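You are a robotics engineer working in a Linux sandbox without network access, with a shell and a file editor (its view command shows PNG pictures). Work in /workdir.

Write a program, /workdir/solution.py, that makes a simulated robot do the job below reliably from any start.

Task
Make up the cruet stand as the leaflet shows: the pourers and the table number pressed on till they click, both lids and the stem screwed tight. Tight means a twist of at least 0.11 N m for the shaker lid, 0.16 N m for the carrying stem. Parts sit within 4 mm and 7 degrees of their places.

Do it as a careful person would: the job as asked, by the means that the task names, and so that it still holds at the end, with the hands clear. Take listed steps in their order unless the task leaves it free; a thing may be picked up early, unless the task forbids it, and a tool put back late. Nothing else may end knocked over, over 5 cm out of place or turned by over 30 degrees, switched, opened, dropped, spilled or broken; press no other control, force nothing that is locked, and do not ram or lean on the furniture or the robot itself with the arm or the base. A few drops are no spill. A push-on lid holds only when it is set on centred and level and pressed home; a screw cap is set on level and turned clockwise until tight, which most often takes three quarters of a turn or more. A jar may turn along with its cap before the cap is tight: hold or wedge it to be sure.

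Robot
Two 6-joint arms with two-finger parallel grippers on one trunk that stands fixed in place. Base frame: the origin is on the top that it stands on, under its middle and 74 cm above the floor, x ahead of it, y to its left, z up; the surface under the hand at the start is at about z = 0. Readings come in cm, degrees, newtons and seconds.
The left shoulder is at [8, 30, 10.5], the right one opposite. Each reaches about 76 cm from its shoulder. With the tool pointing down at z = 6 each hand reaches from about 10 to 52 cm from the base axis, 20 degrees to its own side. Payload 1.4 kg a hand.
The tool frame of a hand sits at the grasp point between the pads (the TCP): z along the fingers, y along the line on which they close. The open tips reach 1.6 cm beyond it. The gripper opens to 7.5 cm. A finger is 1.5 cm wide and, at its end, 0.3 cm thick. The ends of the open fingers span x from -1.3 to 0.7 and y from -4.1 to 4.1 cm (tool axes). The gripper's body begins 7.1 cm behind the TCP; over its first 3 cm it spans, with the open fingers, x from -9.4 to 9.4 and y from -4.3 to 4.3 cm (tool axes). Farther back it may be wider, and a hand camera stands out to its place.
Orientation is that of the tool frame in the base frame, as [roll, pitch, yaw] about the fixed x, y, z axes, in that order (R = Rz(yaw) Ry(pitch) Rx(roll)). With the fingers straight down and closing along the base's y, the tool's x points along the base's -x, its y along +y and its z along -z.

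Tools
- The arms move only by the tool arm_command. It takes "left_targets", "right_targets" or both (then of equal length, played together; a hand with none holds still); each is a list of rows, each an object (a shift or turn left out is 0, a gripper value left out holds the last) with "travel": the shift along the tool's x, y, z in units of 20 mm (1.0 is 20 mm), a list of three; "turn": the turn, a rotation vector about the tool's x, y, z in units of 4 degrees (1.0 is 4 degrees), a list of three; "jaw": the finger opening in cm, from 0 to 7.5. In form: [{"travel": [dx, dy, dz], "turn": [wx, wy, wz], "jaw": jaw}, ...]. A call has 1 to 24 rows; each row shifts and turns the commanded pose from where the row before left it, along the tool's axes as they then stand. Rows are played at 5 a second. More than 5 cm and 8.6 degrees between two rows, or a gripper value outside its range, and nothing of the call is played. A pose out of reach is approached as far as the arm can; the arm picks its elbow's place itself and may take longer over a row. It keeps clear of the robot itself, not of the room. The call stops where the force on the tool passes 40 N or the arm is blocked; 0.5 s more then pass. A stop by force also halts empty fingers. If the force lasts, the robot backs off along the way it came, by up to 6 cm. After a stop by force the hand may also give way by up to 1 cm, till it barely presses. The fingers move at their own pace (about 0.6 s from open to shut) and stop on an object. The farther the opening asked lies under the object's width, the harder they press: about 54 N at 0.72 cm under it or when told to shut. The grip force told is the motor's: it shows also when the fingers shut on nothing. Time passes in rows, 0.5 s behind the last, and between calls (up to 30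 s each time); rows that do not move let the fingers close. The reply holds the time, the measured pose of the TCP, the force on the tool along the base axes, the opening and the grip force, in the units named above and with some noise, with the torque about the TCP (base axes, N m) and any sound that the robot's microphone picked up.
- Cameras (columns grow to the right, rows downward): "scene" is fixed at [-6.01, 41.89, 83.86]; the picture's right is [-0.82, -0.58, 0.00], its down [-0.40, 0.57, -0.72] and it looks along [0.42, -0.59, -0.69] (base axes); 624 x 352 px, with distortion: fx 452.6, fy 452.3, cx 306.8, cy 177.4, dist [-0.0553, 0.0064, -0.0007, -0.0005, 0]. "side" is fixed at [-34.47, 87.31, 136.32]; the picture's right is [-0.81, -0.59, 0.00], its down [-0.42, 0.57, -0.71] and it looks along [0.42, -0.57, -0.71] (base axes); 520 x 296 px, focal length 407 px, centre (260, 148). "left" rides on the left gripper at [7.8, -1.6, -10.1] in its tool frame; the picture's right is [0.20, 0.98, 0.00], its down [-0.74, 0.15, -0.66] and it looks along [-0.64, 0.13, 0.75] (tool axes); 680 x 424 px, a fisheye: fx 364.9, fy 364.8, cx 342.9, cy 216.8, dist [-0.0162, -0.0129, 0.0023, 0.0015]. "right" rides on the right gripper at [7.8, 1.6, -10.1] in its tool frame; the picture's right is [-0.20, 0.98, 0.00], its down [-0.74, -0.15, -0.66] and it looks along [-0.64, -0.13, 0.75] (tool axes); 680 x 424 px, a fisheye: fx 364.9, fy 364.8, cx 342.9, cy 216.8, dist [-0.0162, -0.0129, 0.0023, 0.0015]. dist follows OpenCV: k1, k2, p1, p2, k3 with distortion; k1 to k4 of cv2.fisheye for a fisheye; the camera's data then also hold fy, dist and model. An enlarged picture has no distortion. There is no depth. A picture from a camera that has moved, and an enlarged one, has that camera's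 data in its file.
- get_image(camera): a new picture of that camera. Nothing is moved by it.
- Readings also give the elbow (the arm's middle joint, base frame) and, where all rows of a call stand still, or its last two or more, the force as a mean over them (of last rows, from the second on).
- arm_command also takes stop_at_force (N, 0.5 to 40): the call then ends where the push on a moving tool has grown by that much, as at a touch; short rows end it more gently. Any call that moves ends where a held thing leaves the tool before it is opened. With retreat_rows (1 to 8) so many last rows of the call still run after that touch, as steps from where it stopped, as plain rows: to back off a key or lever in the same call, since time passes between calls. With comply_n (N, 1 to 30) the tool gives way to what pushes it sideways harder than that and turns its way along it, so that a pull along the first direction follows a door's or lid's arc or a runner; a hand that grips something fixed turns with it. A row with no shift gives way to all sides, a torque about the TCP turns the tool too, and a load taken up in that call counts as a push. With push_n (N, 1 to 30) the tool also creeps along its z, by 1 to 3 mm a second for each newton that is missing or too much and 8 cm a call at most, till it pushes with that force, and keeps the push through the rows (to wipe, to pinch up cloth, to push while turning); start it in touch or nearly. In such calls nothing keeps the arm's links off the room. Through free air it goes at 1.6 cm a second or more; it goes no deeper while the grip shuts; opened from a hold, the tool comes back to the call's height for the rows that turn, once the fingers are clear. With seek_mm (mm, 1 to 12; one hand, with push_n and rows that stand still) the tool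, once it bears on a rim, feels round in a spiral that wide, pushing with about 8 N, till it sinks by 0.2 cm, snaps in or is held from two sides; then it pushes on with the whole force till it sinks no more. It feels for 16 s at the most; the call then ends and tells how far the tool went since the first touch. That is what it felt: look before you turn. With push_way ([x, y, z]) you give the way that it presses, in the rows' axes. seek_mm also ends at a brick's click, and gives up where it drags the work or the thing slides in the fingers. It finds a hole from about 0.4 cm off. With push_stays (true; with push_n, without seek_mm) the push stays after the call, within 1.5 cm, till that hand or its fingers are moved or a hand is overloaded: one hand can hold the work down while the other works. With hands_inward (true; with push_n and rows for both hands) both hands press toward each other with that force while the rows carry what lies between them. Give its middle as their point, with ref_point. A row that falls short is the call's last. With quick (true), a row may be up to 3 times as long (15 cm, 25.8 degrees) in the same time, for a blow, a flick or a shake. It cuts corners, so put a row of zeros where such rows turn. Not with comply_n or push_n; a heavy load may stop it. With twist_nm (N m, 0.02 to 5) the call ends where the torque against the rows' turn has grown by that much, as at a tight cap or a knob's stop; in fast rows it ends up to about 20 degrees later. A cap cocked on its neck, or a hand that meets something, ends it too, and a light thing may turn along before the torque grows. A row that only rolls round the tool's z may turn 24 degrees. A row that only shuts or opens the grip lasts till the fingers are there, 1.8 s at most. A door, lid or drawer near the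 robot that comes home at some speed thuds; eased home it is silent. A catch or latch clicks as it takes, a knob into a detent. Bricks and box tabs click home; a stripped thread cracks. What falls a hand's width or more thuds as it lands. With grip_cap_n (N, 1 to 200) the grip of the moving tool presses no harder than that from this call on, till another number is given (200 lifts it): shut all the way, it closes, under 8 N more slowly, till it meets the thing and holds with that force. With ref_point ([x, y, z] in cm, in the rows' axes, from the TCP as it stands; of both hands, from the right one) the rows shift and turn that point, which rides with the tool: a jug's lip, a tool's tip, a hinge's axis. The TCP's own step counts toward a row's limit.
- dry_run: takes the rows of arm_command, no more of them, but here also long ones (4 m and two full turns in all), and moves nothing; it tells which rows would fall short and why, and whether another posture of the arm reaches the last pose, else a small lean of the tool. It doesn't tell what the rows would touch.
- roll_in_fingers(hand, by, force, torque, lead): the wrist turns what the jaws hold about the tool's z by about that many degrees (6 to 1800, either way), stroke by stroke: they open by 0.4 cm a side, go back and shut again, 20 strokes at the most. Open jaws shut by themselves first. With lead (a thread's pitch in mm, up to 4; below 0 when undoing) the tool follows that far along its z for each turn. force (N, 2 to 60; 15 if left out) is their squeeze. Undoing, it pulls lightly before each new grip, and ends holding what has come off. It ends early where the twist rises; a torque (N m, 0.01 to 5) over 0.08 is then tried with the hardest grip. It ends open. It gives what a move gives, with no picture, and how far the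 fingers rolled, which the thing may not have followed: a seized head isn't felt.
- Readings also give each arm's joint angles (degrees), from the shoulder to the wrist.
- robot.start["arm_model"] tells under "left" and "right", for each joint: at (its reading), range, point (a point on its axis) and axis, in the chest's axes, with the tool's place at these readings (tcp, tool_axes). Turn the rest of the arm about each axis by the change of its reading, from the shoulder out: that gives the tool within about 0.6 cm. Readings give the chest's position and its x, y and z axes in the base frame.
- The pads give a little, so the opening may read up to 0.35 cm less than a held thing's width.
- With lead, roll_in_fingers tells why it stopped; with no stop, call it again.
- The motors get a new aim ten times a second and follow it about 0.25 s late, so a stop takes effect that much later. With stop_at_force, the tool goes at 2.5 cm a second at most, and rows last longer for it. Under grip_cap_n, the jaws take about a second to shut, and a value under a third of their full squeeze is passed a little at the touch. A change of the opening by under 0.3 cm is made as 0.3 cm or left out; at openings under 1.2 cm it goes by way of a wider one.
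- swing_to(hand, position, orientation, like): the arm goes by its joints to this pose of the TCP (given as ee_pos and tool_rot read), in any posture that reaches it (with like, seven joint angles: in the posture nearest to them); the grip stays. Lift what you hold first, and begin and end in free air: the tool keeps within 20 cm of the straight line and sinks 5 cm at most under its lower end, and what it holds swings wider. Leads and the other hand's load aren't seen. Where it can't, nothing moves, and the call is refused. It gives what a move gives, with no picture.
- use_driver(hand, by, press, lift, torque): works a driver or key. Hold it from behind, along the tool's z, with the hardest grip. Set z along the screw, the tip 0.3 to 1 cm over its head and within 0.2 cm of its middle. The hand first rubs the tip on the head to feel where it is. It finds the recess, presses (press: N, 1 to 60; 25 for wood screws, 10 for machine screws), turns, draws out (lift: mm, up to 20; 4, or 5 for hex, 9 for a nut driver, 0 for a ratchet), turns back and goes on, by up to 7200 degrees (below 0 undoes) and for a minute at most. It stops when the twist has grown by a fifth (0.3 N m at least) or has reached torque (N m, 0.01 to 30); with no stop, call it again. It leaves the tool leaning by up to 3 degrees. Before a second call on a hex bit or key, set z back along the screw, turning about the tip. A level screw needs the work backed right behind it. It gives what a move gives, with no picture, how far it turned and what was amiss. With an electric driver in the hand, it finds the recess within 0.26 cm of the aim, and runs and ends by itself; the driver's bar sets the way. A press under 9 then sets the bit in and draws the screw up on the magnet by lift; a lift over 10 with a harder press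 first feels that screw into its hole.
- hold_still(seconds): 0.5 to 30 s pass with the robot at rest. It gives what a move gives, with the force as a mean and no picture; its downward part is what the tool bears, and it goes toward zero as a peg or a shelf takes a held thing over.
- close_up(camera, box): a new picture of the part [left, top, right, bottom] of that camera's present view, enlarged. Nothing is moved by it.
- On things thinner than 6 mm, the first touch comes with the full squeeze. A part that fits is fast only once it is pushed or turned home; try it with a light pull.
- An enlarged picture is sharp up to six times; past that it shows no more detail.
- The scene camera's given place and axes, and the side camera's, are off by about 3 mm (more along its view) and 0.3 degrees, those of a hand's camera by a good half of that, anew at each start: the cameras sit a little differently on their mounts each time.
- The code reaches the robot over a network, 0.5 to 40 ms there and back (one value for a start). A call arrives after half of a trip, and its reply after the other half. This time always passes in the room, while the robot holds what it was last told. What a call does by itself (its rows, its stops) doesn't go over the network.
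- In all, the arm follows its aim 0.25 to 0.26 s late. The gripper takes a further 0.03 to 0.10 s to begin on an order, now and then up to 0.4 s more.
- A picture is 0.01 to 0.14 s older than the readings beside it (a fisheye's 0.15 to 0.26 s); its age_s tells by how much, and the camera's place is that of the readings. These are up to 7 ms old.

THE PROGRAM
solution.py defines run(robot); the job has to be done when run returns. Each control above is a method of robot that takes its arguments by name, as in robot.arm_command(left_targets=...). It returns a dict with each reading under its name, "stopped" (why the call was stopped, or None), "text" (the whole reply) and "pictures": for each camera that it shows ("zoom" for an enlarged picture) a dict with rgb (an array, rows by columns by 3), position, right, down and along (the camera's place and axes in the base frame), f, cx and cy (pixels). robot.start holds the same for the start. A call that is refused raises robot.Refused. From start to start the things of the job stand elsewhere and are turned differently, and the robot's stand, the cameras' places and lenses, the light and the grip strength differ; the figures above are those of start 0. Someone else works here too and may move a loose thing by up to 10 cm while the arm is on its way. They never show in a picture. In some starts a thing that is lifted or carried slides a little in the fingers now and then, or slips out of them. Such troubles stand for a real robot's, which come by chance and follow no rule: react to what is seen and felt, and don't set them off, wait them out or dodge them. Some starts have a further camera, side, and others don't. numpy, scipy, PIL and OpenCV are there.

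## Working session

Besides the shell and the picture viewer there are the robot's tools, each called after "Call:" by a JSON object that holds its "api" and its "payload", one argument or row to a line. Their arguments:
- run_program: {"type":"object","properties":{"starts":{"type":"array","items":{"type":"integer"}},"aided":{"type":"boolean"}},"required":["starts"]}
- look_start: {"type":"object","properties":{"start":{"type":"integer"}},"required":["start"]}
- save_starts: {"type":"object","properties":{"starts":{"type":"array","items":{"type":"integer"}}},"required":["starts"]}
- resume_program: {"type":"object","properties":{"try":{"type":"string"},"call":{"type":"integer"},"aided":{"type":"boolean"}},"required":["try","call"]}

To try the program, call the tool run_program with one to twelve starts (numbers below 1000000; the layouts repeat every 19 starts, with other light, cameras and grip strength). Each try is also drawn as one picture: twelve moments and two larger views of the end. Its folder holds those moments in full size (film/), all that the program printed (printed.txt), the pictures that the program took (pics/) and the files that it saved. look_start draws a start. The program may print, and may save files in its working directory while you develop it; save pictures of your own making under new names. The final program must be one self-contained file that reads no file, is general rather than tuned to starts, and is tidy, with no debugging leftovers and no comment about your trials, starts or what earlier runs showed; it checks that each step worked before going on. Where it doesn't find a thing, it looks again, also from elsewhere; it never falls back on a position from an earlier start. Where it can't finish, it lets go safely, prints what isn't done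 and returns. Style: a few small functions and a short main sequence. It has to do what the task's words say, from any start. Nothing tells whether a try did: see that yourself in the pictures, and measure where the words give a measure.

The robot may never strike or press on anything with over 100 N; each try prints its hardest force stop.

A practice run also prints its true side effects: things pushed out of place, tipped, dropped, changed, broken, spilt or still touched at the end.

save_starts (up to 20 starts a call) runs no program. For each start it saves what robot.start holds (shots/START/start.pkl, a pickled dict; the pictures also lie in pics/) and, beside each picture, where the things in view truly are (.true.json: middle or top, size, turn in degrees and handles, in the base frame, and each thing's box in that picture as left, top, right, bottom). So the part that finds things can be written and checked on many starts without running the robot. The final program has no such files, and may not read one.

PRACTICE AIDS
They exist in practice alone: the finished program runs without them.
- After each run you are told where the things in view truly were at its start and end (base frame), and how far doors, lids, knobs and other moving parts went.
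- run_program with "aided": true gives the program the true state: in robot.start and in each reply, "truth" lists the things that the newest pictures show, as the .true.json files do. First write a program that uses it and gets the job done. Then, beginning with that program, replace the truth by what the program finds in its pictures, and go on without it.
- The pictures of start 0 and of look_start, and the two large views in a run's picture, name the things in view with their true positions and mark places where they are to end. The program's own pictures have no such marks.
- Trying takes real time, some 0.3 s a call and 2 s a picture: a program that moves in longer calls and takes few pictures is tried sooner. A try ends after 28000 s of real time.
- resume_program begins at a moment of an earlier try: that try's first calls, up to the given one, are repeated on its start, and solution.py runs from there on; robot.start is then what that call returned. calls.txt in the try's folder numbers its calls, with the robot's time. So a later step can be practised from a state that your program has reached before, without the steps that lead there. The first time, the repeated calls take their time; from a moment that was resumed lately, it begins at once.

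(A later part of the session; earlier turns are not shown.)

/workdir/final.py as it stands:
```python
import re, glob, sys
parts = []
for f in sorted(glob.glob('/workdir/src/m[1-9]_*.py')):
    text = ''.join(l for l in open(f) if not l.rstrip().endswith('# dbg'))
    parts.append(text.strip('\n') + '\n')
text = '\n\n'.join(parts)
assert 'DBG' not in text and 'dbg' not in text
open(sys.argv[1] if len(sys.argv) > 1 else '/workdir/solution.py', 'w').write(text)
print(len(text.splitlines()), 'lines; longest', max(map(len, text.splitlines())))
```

```bash
cd /workdir; cp -r src dev/src_v9; cp dev/final_v8.py solution.py; python3 final.py tmp/final_v9.py; wc tmp/final_v9.py; sed -n 1,520p tmp/final_v9.py
```

```text
1663 lines; longest 120
 1663 10664 82902 tmp/final_v9.py
"""Make up a cruet stand with two arms.

One Kalman filter holds the poses of all things and cameras and the errors of both arms. It is fed by fitting the
outlines of the parts' models to pictures. Grasps and paths are planned against the same models.
Lengths are in cm, angles in degrees, poses are 4 x 4 matrices, and every part's frame sits at its foot, z up.
"""
import itertools
import re
from collections import namedtuple
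from contextlib import suppress
from copy import copy
from functools import partial

import cv2
import numpy as np
from scipy.ndimage import maximum_filter
from scipy.sparse.csgraph import dijkstra
from scipy.spatial.distance import cdist
from scipy.spatial.transform import Rotation


class Trouble(Exception):
    """A step did not work."""


class Missing(Trouble):
    """A thing is not where it was thought to be."""

    def __init__(self, thing):
        super().__init__(f'the {thing.name} is not where it was')
        thing.misses = 9


# ---------------------------------------------------------------- geometry

inv = np.linalg.inv
length = partial(np.linalg.norm, axis=-1)
X, Y, Z = np.eye(3)
RANDOM = np.random.default_rng(0)


def unit(v):
    return v / (length(v)[..., None] + 1e-12)


def frame(axes, at=(0, 0, 0)):
    T = np.zeros(np.broadcast_shapes(np.shape(axes)[:-2], np.shape(at)[:-1]) + (4, 4))
    T[..., :3, :3], T[..., :3, 3], T[..., 3, 3] = axes, at, 1
    return T


def pose(turn=(0, 0, 0), at=(0, 0, 0)):
    axes = Rotation.from_rotvec(np.reshape(turn, (-1, 3)), degrees=True).as_matrix()
    return frame(axes.reshape(np.shape(turn) + (3,)), at)


def shift(x=0.0, y=0.0, z=0.0):
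    return frame(np.eye(3), np.stack(np.broadcast_arrays(x, y, z), -1))


def spin(axis, angle):
    return pose(np.multiply.outer(angle, axis))


def nudge(T, step):
    return T @ pose(step[..., :3], step[..., 3:])


def change(A, B):
    """The turn and shift, in A's axes, that take A to B."""
    D = inv(A) @ B
    turn = Rotation.from_matrix(D[..., :3, :3].reshape(-1, 3, 3)).as_rotvec(degrees=True)
    return np.concatenate([turn.reshape(D.shape[:-2] + (3,)), D[..., :3, 3]], -1)


def spaced(poses):
    """The poses after the first, with more put in where two lie farther apart than a row may go."""
    steps = change(poses[:-1], poses[1:])
    counts = np.maximum(length(steps[:, :3]) / 8, length(steps[:, 3:]) / 4.5).astype(int) + 1
    return np.concatenate([nudge(T, np.arange(1, n + 1)[:, None] / n * step)
                           for T, step, n in zip(poses, steps, counts)])


def apply(T, points):
    return np.asarray(points) @ np.swapaxes(T[..., :3, :3], -1, -2) + (T[:3, 3] if T.ndim == 2 else T[..., None, :3, 3])


def adjoint(T):
    """Maps a small turn and shift in T's own axes to the frame that T is given in."""
    R = T[:3, :3]
    return np.block([[R, np.zeros((3, 3))], [np.radians(np.cross(T[:3, 3], R.T).T), R]])


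def tilt(T):
    return np.degrees(np.arccos(np.clip(T[..., 2, 2], -1, 1)))


def lying(T):
    return 45 < tilt(T) < 135


def heading(v):
    return np.degrees(np.arctan2(v[..., 1], v[..., 0]))


def leaning(yaw, lean):
    """A tool whose fingers point down, leant towards the compass direction yaw."""
    return spin(Z, yaw) @ spin(Y, 180 - np.asarray(lean))


# ---------------------------------------------------------------- kinematics

LINKS = np.array([[0, 0, 0], [2, 0, 0], [0, 0, 26.4], [24.5, 0, 6], [7.4, 0, 0], [0, 0, 0]])
AXES = np.array([Z, Y, Y, Y, Z, X])
FLANGE = pose(90 * Y, (16.63, 0, -4.4))
LOW = np.array([-115, -88, -62, -88, -88, -118])
HIGH = np.array([115, 118, 85, 88, 88, 118])


def forward(base, q):
    """Frames of the six links and of the tool."""
    frames = [shift(*base)]
    for i in range(6):
        frames.append(frames[-1] @ pose(q[..., i, None] * AXES[i], LINKS[i]))
    return frames[1:] + [frames[-1] @ FLANGE]


def inverse(base, T):
    """Joint angles for tool poses; the arm is stretched where they lie out of reach."""
    T = T @ inv(FLANGE)
    wrist, d = T[..., :3, 3] - base, T[..., :3, 0]
    out = unit(wrist * [1, 1, 0])
    across = np.cross(Z, out)
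    pitch = np.arctan2(-d[..., 2], np.sum(d * out, -1))
    r = length(wrist[..., :2]) - LINKS[1, 0] - LINKS[4, 0] * np.cos(pitch)
    z = wrist[..., 2] + LINKS[4, 0] * np.sin(pitch)
    a, b, c = length(LINKS[2]), length(LINKS[3]), np.hypot(r, z)
    upper = np.arctan2(z, r) + np.arccos(np.clip((a * a + c * c - b * b) / (2 * a * c), -1, 1))
    fore = np.arctan2(z - a * np.sin(upper), r - a * np.cos(upper)) - np.arctan2(LINKS[3, 2], LINKS[3, 0])
    top = np.sin(pitch)[..., None] * out + np.cos(pitch)[..., None] * Z
    roll = np.arctan2(np.sum(T[..., :3, 1] * top, -1), np.sum(T[..., :3, 2] * top, -1))
    return np.degrees(np.stack([np.arctan2(out[..., 1], out[..., 0]), np.pi / 2 - upper, upper - fore - np.pi / 2,
                                pitch + fore, np.arcsin(np.clip(np.sum(d * across, -1), -1, 1)), roll], -1))


# ---------------------------------------------------------------- models of the things

# How the logarithms of red, green and blue change when a thing of that colour is entered across its outline.
# Zeros stand for a change either way. Plain things only hide others.
COLOURS = dict(dict.fromkeys(['plain', 'steel', 'plate', 'glaze', 'paper', 'hand'], (0, 0, 0)),
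               yellow=(.5, .5, -1), red=(1, -1, 0), green=(-1, 1, 0), white=(.33, .33, .33), black=(-.33, -.33, -.33),
               wood=(.6, -1, -.3), tray=(0, -.3, -.7))
POLARITY = np.array(list(COLOURS.values()), np.float32)
BACKDROPS = np.isin([*COLOURS, 'table'], ['tray', 'paper', 'table'])
# How much redder and bluer than green each hue is, in logarithms. All colours but these and wood are greys.
HUES = dict(grey=(0, .02), tray=(.17, -.18), red=(.6, 0), green=(-.35, -.4), yellow=(.18, -.9))
HUE_OF = np.array([list(HUES).index(name if name in HUES else 'tray' if name == 'wood' else 'grey')
                   for name in [*COLOURS, 'table']])

Mesh = namedtuple('Mesh', 'quads normals quad_colours edges edge_colours')
Solid = namedtuple('Solid', 'radius low high x y half_x half_y wall', defaults=(0, 0, 0, 0, None))
Grip = namedtuple('Grip', 'height depth width yaws', defaults=[np.arange(0, 360, 15)])
# A shape's tilts are those at which it may rest, with how likely each is; its turns are the span of distinct yaws.
Shape = namedtuple('Shape', 'mesh solids grip tilts turns socket', defaults=(None, {0: 1}, 360, None))
STANDING = {0: 1, 90: .7}


def loft(colour, rings, T=np.eye(4), step=0.5):
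    """Faces and edges of the surface through anticlockwise rings, listed from the bottom by the outside to the top."""
    rings = apply(T, rings)
    V = np.concatenate([np.linspace(a, b, int(length(b - a).max() / step) + 1, endpoint=False)
                        for a, b in zip(rings, rings[1:])] + [rings[-1:]])
    W = np.roll(V, -1, 1)
    quads = np.stack([V[:-1], W[:-1], W[1:], V[1:]], 2)
    n = unit(np.cross(quads[:, :, 2] - quads[:, :, 0], quads[:, :, 3] - quads[:, :, 1]))
    edges = np.concatenate([np.stack([V[1:-1], W[1:-1], n[:-1], n[1:]], 2).reshape(-1, 4, 3),
                            np.stack([V[:-1], V[1:], n, np.roll(n, 1, 1)], 2).reshape(-1, 4, 3)])
    edges = edges[(length(edges[:, 0] - edges[:, 1]) > 1e-3) & (np.sum(edges[:, 2] * edges[:, 3], 1) < .99999)]
    c = list(COLOURS).index(colour)
    return Mesh(quads.reshape(-1, 4, 3), n.reshape(-1, 3), np.full(n[..., 0].size, c), edges, np.full(len(edges), c))


def lathe(colour, profile, T=np.eye(4), sides=32):
    a = np.arange(sides) * 2 * np.pi / sides
    circle = np.c_[np.cos(a), np.sin(a), 0 * a] * 2 / (1 + np.cos(np.pi / sides))
    return loft(colour, [r * circle + z * Z for r, z in profile], T)


def ring(colour, inner, outer, low, high, at):
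    return lathe(colour, [(inner, low), (outer, low), (outer, high), (inner, high), (inner, low)], shift(*at))


def slab(colour, half_x, half_y, profile, T=np.eye(4), step=0.5):
    """A rectangle swept with a profile of (corner radius, height); a radius of None closes the surface."""
    corners = np.array([[1, 1], [-1, 1], [-1, -1], [1, -1], [1, 1]]) * [half_x, half_y]
    centres, angles = [], []
    for k, (a, b) in enumerate(zip(corners, corners[1:])):
        side = np.linspace(a, b, int(length(b - a) / step) + 1, endpoint=False)
        centres += [a] * 6 + list(side)
        angles += list(np.linspace(k, k + 1, 6, endpoint=False)) + [k + 1] * len(side)
    centres, angles = np.c_[centres, np.zeros(len(centres))], np.array(angles) * np.pi / 2
    outward = np.c_[np.cos(angles), np.sin(angles), 0 * angles]
    return loft(colour, [(0 * centres if r is None else centres + r * outward) + z * Z for r, z in profile],
                T, 2 * step)


def merge(*meshes):
    return Mesh(*map(np.concatenate, zip(*meshes)))


def cruet(colour):
    profile = [(0, 0), (2.21, 0), (2.4, .21), (2.4, 6.1), (2.14, 7.2), (1.6, 8), (1.28, 8.8), (1.15, 9.6), (1.15, 10.6),
               (.85, 10.6), (.85, 8), (0, 8)]
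    solids = [Solid(2.4, 0, 7.3), Solid(1.7, 0, 8.7), Solid(1.15, 0, 10.6)]
    return Shape(lathe(colour, profile), solids, Grip(5.2, .3, 4.8), STANDING, 0)


def shaker(colour):
    profile = [(0, 0), (1.72, 0), (1.9, .21), (1.9, 4.6), (1.7, 5), (1.42, 5.01), (1.42, 6), (1.2, 6), (1.2, 5), (0, 5)]
    return Shape(lathe(colour, profile), [Solid(1.9, 0, 5), Solid(1.45, 0, 6)], Grip(3.4, .8, 3.8), STANDING, 0)


def socket(radius, height):
    return Shape(ring('plain', radius - .35, radius, 0, height, (0, 0)), [Solid(radius, 0, height)])


def finger(side):
    """A finger whose pad lies in the plane y = 0."""
    sections = [(-6.3, .5, -9.4, .2, 2.6), (-5.1, .5, -9.4, .2, 2.6), (-3.4, .75, -5.5, .2, 1.6),
                (-2, .7, -3.75, .17, 1.1), (-1, .7, -2.65, .04, .7), (1.56, .67, -.52, 0, .27)]
    rings = []
    for z, front, back, inner, outer in sections:
        low, high = sorted([side * inner, side * outer])
        corners = np.array([[front, low, z], [front, high, z], [back, high, z], [back, low, z], [front, low, z]])
        rings.append(np.concatenate([np.linspace(a, b, n, endpoint=False)
                                     for a, b, n in zip(corners, corners[1:], (2, 10, 2, 10))]))
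    return loft('hand', rings + [0 * rings[-1] + rings[-1].mean(0)])


RINGS = dict(yellow=(3, 6.2, 2.55), red=(3, -6.2, 2.55), white=(-3.8, 6.2, 2.05), black=(-3.8, -6.2, 2.05),
             green=(-4, 0, 1.75))
STUD = (3, 0)
STAND = Shape(
    merge(slab('plate', 4.1, 7.1, [(None, 0), (2, .3), (2.9, .3), (2.9, .9), (None, .9)]),
          lathe('steel', [(1.1, .9), (1.1, 1.3), (.3, 1.3), (.3, 2.6), (0, 2.6)], shift(*STUD), 20),
          *[ring(colour, r, r + .35, .9, 2.5, (x, y)) for colour, (x, y, r) in RINGS.items()]),
    [Solid(2.9, 0, .9, 0, 0, 4.1, 7.1), Solid(.3, 0, 2.6, *STUD)]
    + [Solid(r + .17, 0, 2.5, x, y, wall=.17) for x, y, r in RINGS.values()])
HOLDER = Shape(
    merge(lathe('green', [(0, 0), (1.45, 0), (1.6, .2), (1.6, 4.4), (1.27, 4.4), (1.27, 3), (0, 3)]),
          lathe('plain', [(0, 3), (1.15, 3), (1.15, 6.5), (0, 6.5)], sides=12)),
    [Solid(1.6, 0, 4.4), Solid(1.2, 0, 6.6)], Grip(3.6, .8, 3.2), STANDING, 0)
LID = Shape(
    lathe('steel', [(0, 0), (1.9, 0), (1.9, 1), (1.76, 1.4), (1.53, 1.7), (.8, 1.87), (0, 1.9)]),
    [Solid(1.9, 0, 1.9)], Grip(.85, 1.2, 3.8), {0: 1, 180: .7}, 0)
STEM = Shape(
    merge(lathe('steel', [(0, 0), (1.15, 0), (1.15, 1.9), (.49, 2.45), (.49, 9.9)]),
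          lathe('wood', [(0, 9.9), (1.05, 9.9), (1.4, 10.4), (1.4, 12.7), (1.05, 13.1), (0, 13.1)]),
          lathe('steel', [(.38, 13.1), (.38, 14.1), (.25, 14.3), (0, 14.3)], sides=20)),
    [Solid(1.15, 0, 2.2), Solid(.5, 0, 14.3), Solid(1.4, 9.9, 13.1)], Grip(11.5, .3, 2.8), STANDING, 0,
    socket(1.5, 1.8))
POURER = Shape(
    merge(lathe('black', [(0, 0), (.65, 0), (.76, .3), (.76, 1.45), (1.25, 1.451), (1.25, 2.45), (0, 2.5)]),
          lathe('steel', [(.26, 2.5), (.26, 4.2)], sides=16),
          lathe('plain', [(.26, 4.2), (.7, 5.5), (0, 5.6)], sides=8)),
    [Solid(.76, 0, 2), Solid(1.25, 1.45, 2.5), Solid(.7, 2, 5.6)], Grip(2.5, 1.1, 2.5), {0: 1, 90: .9}, 0,
    socket(1.2, 1.3))
NUMBER = Shape(
    merge(lathe('red', [(0, 0), (1.2, 0), (1.2, 1.5), (.9, 1.64), (0, 1.64)]),
          slab('red', .16, 2.15, [(None, 1.64), (.05, 1.64), (.05, 5), (None, 5)])),
    [Solid(1.2, 0, 1.6), Solid(.05, 1.6, 5, 0, 0, .16, 2.15)], Grip(2.3, 1.15, 4.4, np.array([0, 180])), {0: 1, 105: 1})
TRAY = Shape(slab('tray', 14.3, 11.8, [(None, 0), (1.7, 0), (1.7, .95), (.5, .4), (None, .4)], step=1),
             [Solid(1.7, 0, .4, 0, 0, 14.3, 11.8), Solid(1.5, 0, .8, 0, 0, 14.3, 11.8, .2)], turns=180)
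LEAFLET = Shape(slab('paper', .1, 21.1, [(None, 0), (.02, 0), (.02, 30.5), (None, 30.5)], step=1),
                [Solid(.1, 0, 30.5, 4, 0, 4.2, 21)], None, {29: 1}, 50)
KINDS = {'stand': STAND, 'first tray': TRAY, 'second tray': TRAY, 'leaflet': LEAFLET, 'oil cruet': cruet('yellow'),
         'vinegar cruet': cruet('red'), 'toothpick holder': HOLDER, 'table number': NUMBER,
         'pepper shaker': shaker('black'), 'stem': STEM, 'first pourer': POURER, 'second pourer': POURER,
         'salt shaker': shaker('glaze'), 'first lid': LID, 'second lid': LID}
FINGERS = {side: Shape(finger(side), []) for side in (-1, 1)}
PALM = slab('plain', 1, 4.3, [(None, -8.8), (.1, -8.8), (.1, -5.8), (None, -5.8)], shift(.3))


def row_of_balls(start, end, radius):
    return np.c_[np.linspace(start, end, n := int(length(np.subtract(end, start)) / max(radius, .6)) + 2), [radius] * n]


# Balls (x, y, z, radius) that fill a finger, the rest of the hand, and the links that carry it.
FINGER_BALLS = np.concatenate([row_of_balls((.7 - r, r, z), (back + r, r, z), r) for z, back, r in [
    (1.43, -.6, .15), (.8, -1.3, .21), (0, -2, .27), (-1, -2.7, .36), (-2, -3.8, .55), (-3.4, -5.6, .8),
    (-5.4, -9.4, 1.3)]])
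HAND_BALLS = np.concatenate(
    [row_of_balls((x, -3.2, -7.8), (x, 3.2, -7.8), 1.4) for x in (-.7, -3.2, -5.6, -8.1)]
    + [row_of_balls((-4.4, 0, -11), (-4.4, 0, -17), 3.1), row_of_balls((-8.2, -2, -9.8), (-8.2, 2, -9.8), 1.4),
       row_of_balls((-1, 0, -11.5), (7, 0, -11.5), 1.5)])
LINK_BALLS = {0: row_of_balls((0, 0, -7), (0, 0, 0), 5), 1: row_of_balls((0, 0, 0), (0, 0, 26.4), 4.5),
              2: row_of_balls((3, 0, 5), (24.5, 0, 6), 4), 3: row_of_balls((7.4, 0, 0), (7.4, 0, 7), 3.5)}


# ---------------------------------------------------------------- pictures

SKYLINE = 15  # Higher outlines stand against the room's clutter and are not fitted.


class Picture:
    """A picture with its lens. Its colour cast is that of an earlier one, or else of its own bright parts."""

    def __init__(self, data, earlier=None):
        self.rgb = data['rgb'].astype(np.float32)
        logs = np.log(cv2.GaussianBlur(self.rgb, (0, 0), 1.2) + 12)
        chroma, bright = logs[..., ::2] - logs[..., 1:2], logs[..., 1] >= np.percentile(logs[..., 1], 80)
        self.cast = earlier.cast if earlier else np.median(chroma[bright], 0)
        self.hues = np.argmin([length(chroma - (self.cast + hue)) for hue in HUES.values()], 0).astype(np.int8)
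        self.tints = (logs @ np.where(POLARITY.any(1)[:, None], POLARITY, .33).T).astype(np.float16)
        self.size = np.array(self.rgb.shape[1::-1])
        self.focal = np.array([data['f'], data.get('fy', data['f'])])
        self.centre = np.array([data['cx'], data['cy']])
        self.model, self.dist = data.get('model'), data.get('dist')
        u, _, vt = np.linalg.svd(np.array([data['right'], data['down'], data['along']]).T)
        self.given = frame(u @ vt, data['position'])

    def project(self, Q):
        """Pixels of points in the camera's frame."""
        if self.model == 'fisheye':
            r = length(Q[..., :2]) + 1e-9
            angle = np.minimum(np.arctan2(r, Q[..., 2]), 1.4)
            xy = Q[..., :2] * (angle * np.polyval(np.r_[self.dist[::-1], 1], angle ** 2) / r)[..., None]
        else:
            xy = np.clip(Q[..., :2] / np.maximum(Q[..., 2:], 1e-3), -1.5, 1.5)
            if self.model:
                k1, k2, p1, p2, k3 = self.dist
                r2 = np.sum(xy * xy, -1, keepdims=True)
                xy = xy * (np.polyval([k3, k2, k1, 1], r2) + 2 * xy @ [[p2], [p1]]) + r2 * [p2, p1]
        return xy * self.focal + self.centre

    def inside(self, uv, border=0):
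        return ((uv > border) & (uv < self.size - 1 - border)).all(-1)

    def pixel(self, uv):
        """Index of the nearest pixels."""
        uv = np.clip(uv + .5, 0, self.size - 1).astype(int)
        return uv[..., 1], uv[..., 0]

    def render(self, placed, balls=np.zeros((0, 4))):
        """Distance and colour per pixel of (mesh, pose) pairs and of balls, all in the camera's frame."""
        outlines, far, colours = [], [], []
        for mesh, T in placed:
            front = np.sum((inv(T)[:3, 3] - mesh.quads[:, 0]) * mesh.normals, 1) > 0
            Q = apply(T, mesh.quads[front])
            uv = self.project(Q)
            shown = (Q[..., 2].min(1) > 1) & (uv.max(1) > 0).all(1) & (uv.min(1) < self.size).all(1)
            outlines += list(uv[shown])
            far += list(length(Q[shown].mean(1)))
            colours += list(mesh.quad_colours[front][shown])
        balls = balls[balls[:, 2] > balls[:, 3]]
        across = unit(np.cross(balls[:, :3], Y))
        rim = balls[:, None, :3] + 1.1 * balls[:, None, 3:] * np.stack(
            [np.cos(a) * across + np.sin(a) * np.cross(unit(balls[:, :3]), across)
             for a in np.arange(10) * np.pi / 5], 1)
        outlines += list(self.project(rim))
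        far += list(length(balls[:, :3]) - balls[:, 3])
        face = np.full(self.rgb.shape[:2], -1, np.int32)
        for k in np.argsort(far)[::-1].tolist():
            cv2.fillConvexPoly(face, np.rint(outlines[k] * 16).astype(np.int32), k, 8, 4)
        return np.append(far, 1e3)[face], np.array(colours + [0] * len(balls) + [-1])[face]

    def outline(self, mesh, T, rendered=None, top=np.inf):
        """The visible outline of a mesh up to some height: its points, pixels, outward normals, colours and weights."""
        E = mesh.edges
        middle = (E[:, 0] + E[:, 1]) / 2
        sight = inv(T)[:3, 3] - middle
        keep = (np.sum(sight * E[:, 2], 1) * np.sum(sight * E[:, 3], 1) < 0) & (mesh.edge_colours > 0)
        E, points, colours = E[keep], middle[keep], mesh.edge_colours[keep]
        Q = apply(T, points)
        uv, far = self.project(Q), length(Q)
        along = self.project(apply(T, E[:, 1])) - self.project(apply(T, E[:, 0]))
        normals = unit(along[:, ::-1] * [1, -1])
        outward = self.project(apply(T, points + .01 * (E[:, 2] + E[:, 3]))) - uv
        normals *= np.sign(np.sum(normals * outward, 1))[:, None]
        keep = (Q[:, 2] > 2) & (points[:, 2] < top)
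        if rendered:
            depth, colour = rendered
            outer, inner = self.pixel(uv + 2.5 * normals), self.pixel(uv - 1.5 * normals)
            keep &= (self.inside(uv, 6) & (depth[outer] > far - .45) & (depth[inner] > far - 2)
                     & (colour[inner] == colours) & ((colour[outer] != colours) | (depth[outer] > far + 3)))
        return points[keep], uv[keep], normals[keep], colours[keep], np.minimum(length(along)[keep] / 4, 1.5)

    def motion(self, T, points):
        """Pixels that points of a body move per degree and per cm of the body's own turn and shift."""
        steps = np.concatenate([np.radians(np.cross(np.eye(3)[:, None], points)), np.eye(3)[:, None] + 0 * points])
        return np.moveaxis(self.project(apply(T, points + steps / 1e3)) - self.project(apply(T, points)), 0, -1) * 1e3

    def edges(self, uv, normals, colours, reach):
        """Offsets along the normals, and strengths, of the four likeliest edges of the right colour at each point."""
        offsets = np.arange(-reach - 2, reach + 2.01, .5)
        profile = 0
        for aside in (-1.5, 0, 1.5):
            at = ((uv + aside * normals[:, ::-1] * [1, -1])[:, None] + offsets[:, None] * normals[:, None])
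            profile += cv2.remap(self.rgb, at.astype(np.float32), None, cv2.INTER_CUBIC, None, cv2.BORDER_REPLICATE) / 3
        root = np.sqrt(np.maximum(profile, 0) + 12)
        steep = length(profile[:, 2:-6] - profile[:, 6:-2]) / (2 * root[:, 4:-4].mean(2))
        step, polarity = 2 * np.log(root[:, :-8] / root[:, 8:]), POLARITY[colours][:, None]
        agrees = np.sum(step * polarity, 2) / (length(step) * length(polarity) + .02)
        gate = np.where(polarity.any(2), np.clip(4 * agrees, 0, 1), 1)[:, 1:-1]
        a, b, c = steep[:, :-2], steep[:, 1:-1], steep[:, 2:]
        where = offsets[5:-5] + .5 * np.clip(.5 * (a - c) / np.minimum(a - 2 * b + c, -1e-6), -.5, .5)
        strength = np.where((b > a) & (b >= c), gate * b * b / (b * b + 1.44), 0)
        best = np.argsort(-strength, 1)[:, :4]
        return np.take_along_axis(where, best, 1), np.take_along_axis(strength, best, 1)

    def contrast(self, uv, normals, colours, gap):
        """From -0.3 to 1: how well the colour steps across the outline at each point."""
        inner, outer = [self.tints[self.pixel(uv + side * normals) + (colours,)].astype(np.float32)
                        for side in (-gap, gap)]
        step = inner - outer
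        return np.maximum(np.tanh(4 * np.where(POLARITY[colours].any(-1), step, np.abs(step))), -.3) * self.inside(uv)

    def painted(self, mesh, poses, rendered, count=40):
        """At each of some poses that are much alike, from 0 to 1: whether the visible surface of a mesh has its hues,
        and how much of it has them where what is rendered has not."""
        (depth, colour), quads, centres = rendered, mesh.quads, mesh.quads.mean(1)
        facing = np.sum(unit(inv(poses[len(poses) // 2])[:3, 3] - centres) * mesh.normals, 1).clip(0)
        area = length(np.cross(quads[:, 2] - quads[:, 0], quads[:, 3] - quads[:, 1])) * facing * (mesh.quad_colours > 0)
        some = evenly(area, count)
        Q = apply(poses, centres[some])
        pixel = self.pixel(uv := self.project(Q))
        shown = self.inside(uv) & (depth[pixel] > length(Q) - 1.5)
        right = shown & (self.hues[pixel] == HUE_OF[mesh.quad_colours[some]])
        share = (right.sum(1) + .4) / (shown.sum(1) + 1)
        return np.clip(4 * share - .6, 0, 1), np.mean(right & (self.hues[pixel] != HUE_OF[colour[pixel]]), 1)


def evenly(weights, count):
    """So many indices, spread evenly by weight."""
    return np.searchsorted(np.cumsum(weights), (np.arange(count) + .5) / count * weights.sum())


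def search(picture, uv, normals, colours, weights, motion):
    """Try out the main ways in which an outline may be off. Gives the best offset, and what stays free after it."""
    some = RANDOM.choice(len(uv), min(len(uv), 300), False, weights / weights.sum())
    uv, normals, colours, motion = uv[some], normals[some], colours[some], motion[some]
    _, spread, ways = np.linalg.svd(np.concatenate(motion) / np.sqrt(len(uv)), full_matrices=False)
    count = min(np.sum(spread > 1), 8) if spread[0] > 2.5 else 0
    spread, ways = spread[:count], ways[:count]
    best = np.zeros((1, count))
    if count:
        tries = RANDOM.normal(size=(int(np.clip(300 * spread[0], 1000, 5000)), count)) * 1.4
        for gap in np.geomspace(np.clip(spread[0] / 2, 3.5, 14), 2, 5 + 3 * (spread[0] > 8)):
            moved = uv + np.moveaxis(motion @ ways.T @ tries.T, 2, 0)
            score = picture.contrast(moved, normals, colours, gap).mean(1) - .003 * np.sum(tries ** 2, 1)
            best = tries[np.argsort(-score)[:30]]
            jitter = RANDOM.normal(size=(600, count)) * np.minimum((.6 * gap - .5) / spread, .5)
            tries = np.r_[best, np.repeat(best, 20, 0) + jitter]
    return best[0] @ ways, np.eye(motion.shape[2]) - ways.T * np.maximum(1 - 1.5 / spread, 0) @ ways


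def fit(picture, placed, others, balls, root):
    """Fit (mesh, pose) pairs to a picture. Each has seven unknowns, turn, shift and swelling, which are root @ u
    with u of unit variance. Gives u, what the picture tells of it, and each mesh's share of found outline."""
    roots = root.reshape(len(placed), 7, -1)
    u, trust = np.zeros(len(root)), np.ones(len(placed))
    for reach in 0, 8, 5, 4:
        now = [(mesh, nudge(T, (r @ u)[:6])) for (mesh, T), r in zip(placed, roots)]
        rendered = picture.render(now + others, balls)
        lines = [picture.outline(mesh, T, rendered, SKYLINE) for mesh, T in now]
        motion = np.concatenate([picture.motion(T, line[0]) @ r[:6] for (_, T), line, r in zip(now, lines, roots)])
        _, uv, normals, colours, weights = map(np.concatenate, zip(*lines))
        owner = np.repeat(np.arange(len(lines)), [len(line[0]) for line in lines])
        seen = np.bincount(owner, weights, len(placed))
        if len(uv) < 10:
            return 0 * u, np.zeros_like(root), 0 * seen, 0 * seen
        if reach == 0:
            free = np.eye(len(u))
            for group in [owner >= 0] + [owner == k for k in np.argsort(-seen) if seen[k] > 8]:
                step, rest = search(picture, (uv + motion @ u)[group], normals[group], colours[group], weights[group],
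                                    motion[group] @ free)
                u, free = u + free @ step, free @ rest
            continue
        offsets, strengths = picture.edges(uv, normals, colours, reach)
        rows = np.einsum('ij,ijk->ik', normals, motion) + roots[owner, 6]
        offsets += (rows @ u - roots[owner, 6] @ u)[:, None]
        for blur in np.geomspace(reach / 2.5, max(reach / 6, .7), 6):
            likely = strengths * np.exp(-.5 * ((offsets - (rows @ u)[:, None]) / blur) ** 2)
            share = likely / (likely.sum(1, keepdims=True) + .1) * (weights * trust[owner])[:, None] / (2 * blur) ** 2
            told = rows.T * share.sum(1) @ rows
            u = np.linalg.solve(told + np.eye(len(u)), rows.T @ np.sum(share * offsets, 1))
        found = np.bincount(owner, weights * likely.max(1), len(placed)) / (seen + 1e-6)
        trust = np.clip(found * 10 - 1.2, 0, 1) * np.clip(seen / 10 - .5, 0, 1) if reach < 8 else trust
    return u, told, found * [picture.painted(mesh, T[None], rendered)[0][0] for mesh, T in now], seen


# ---------------------------------------------------------------- what is known of the room

class Belief:
    """A Kalman filter over the errors of all bodies."""

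    def __init__(self):
        self.cov, self.bodies = np.zeros((0, 0)), []

    def add(self, body, spread):
        slot = slice(len(self.cov), len(self.cov) + len(spread))
        self.cov = np.pad(self.cov, (0, len(spread)))
        self.cov[slot, slot] = np.diag(np.square(spread))
        self.bodies.append(body)
        return slot

    def whiten(self, rows, noise):
        """The root of a measurement's covariance, and the gain from the whitened measurement to the errors."""
        root = np.linalg.cholesky(rows @ self.cov @ rows.T + np.diag(np.square(noise)))
        return root, np.linalg.solve(root, rows @ self.cov).T

    def update(self, gain, u, share):
        self.cov -= gain @ share @ gain.T
        step = gain @ u
        for body in self.bodies:
            body.correct(step[body.slot])

    def state(self):
        return self.cov.copy(), [dict(vars(body)) for body in self.bodies]
```

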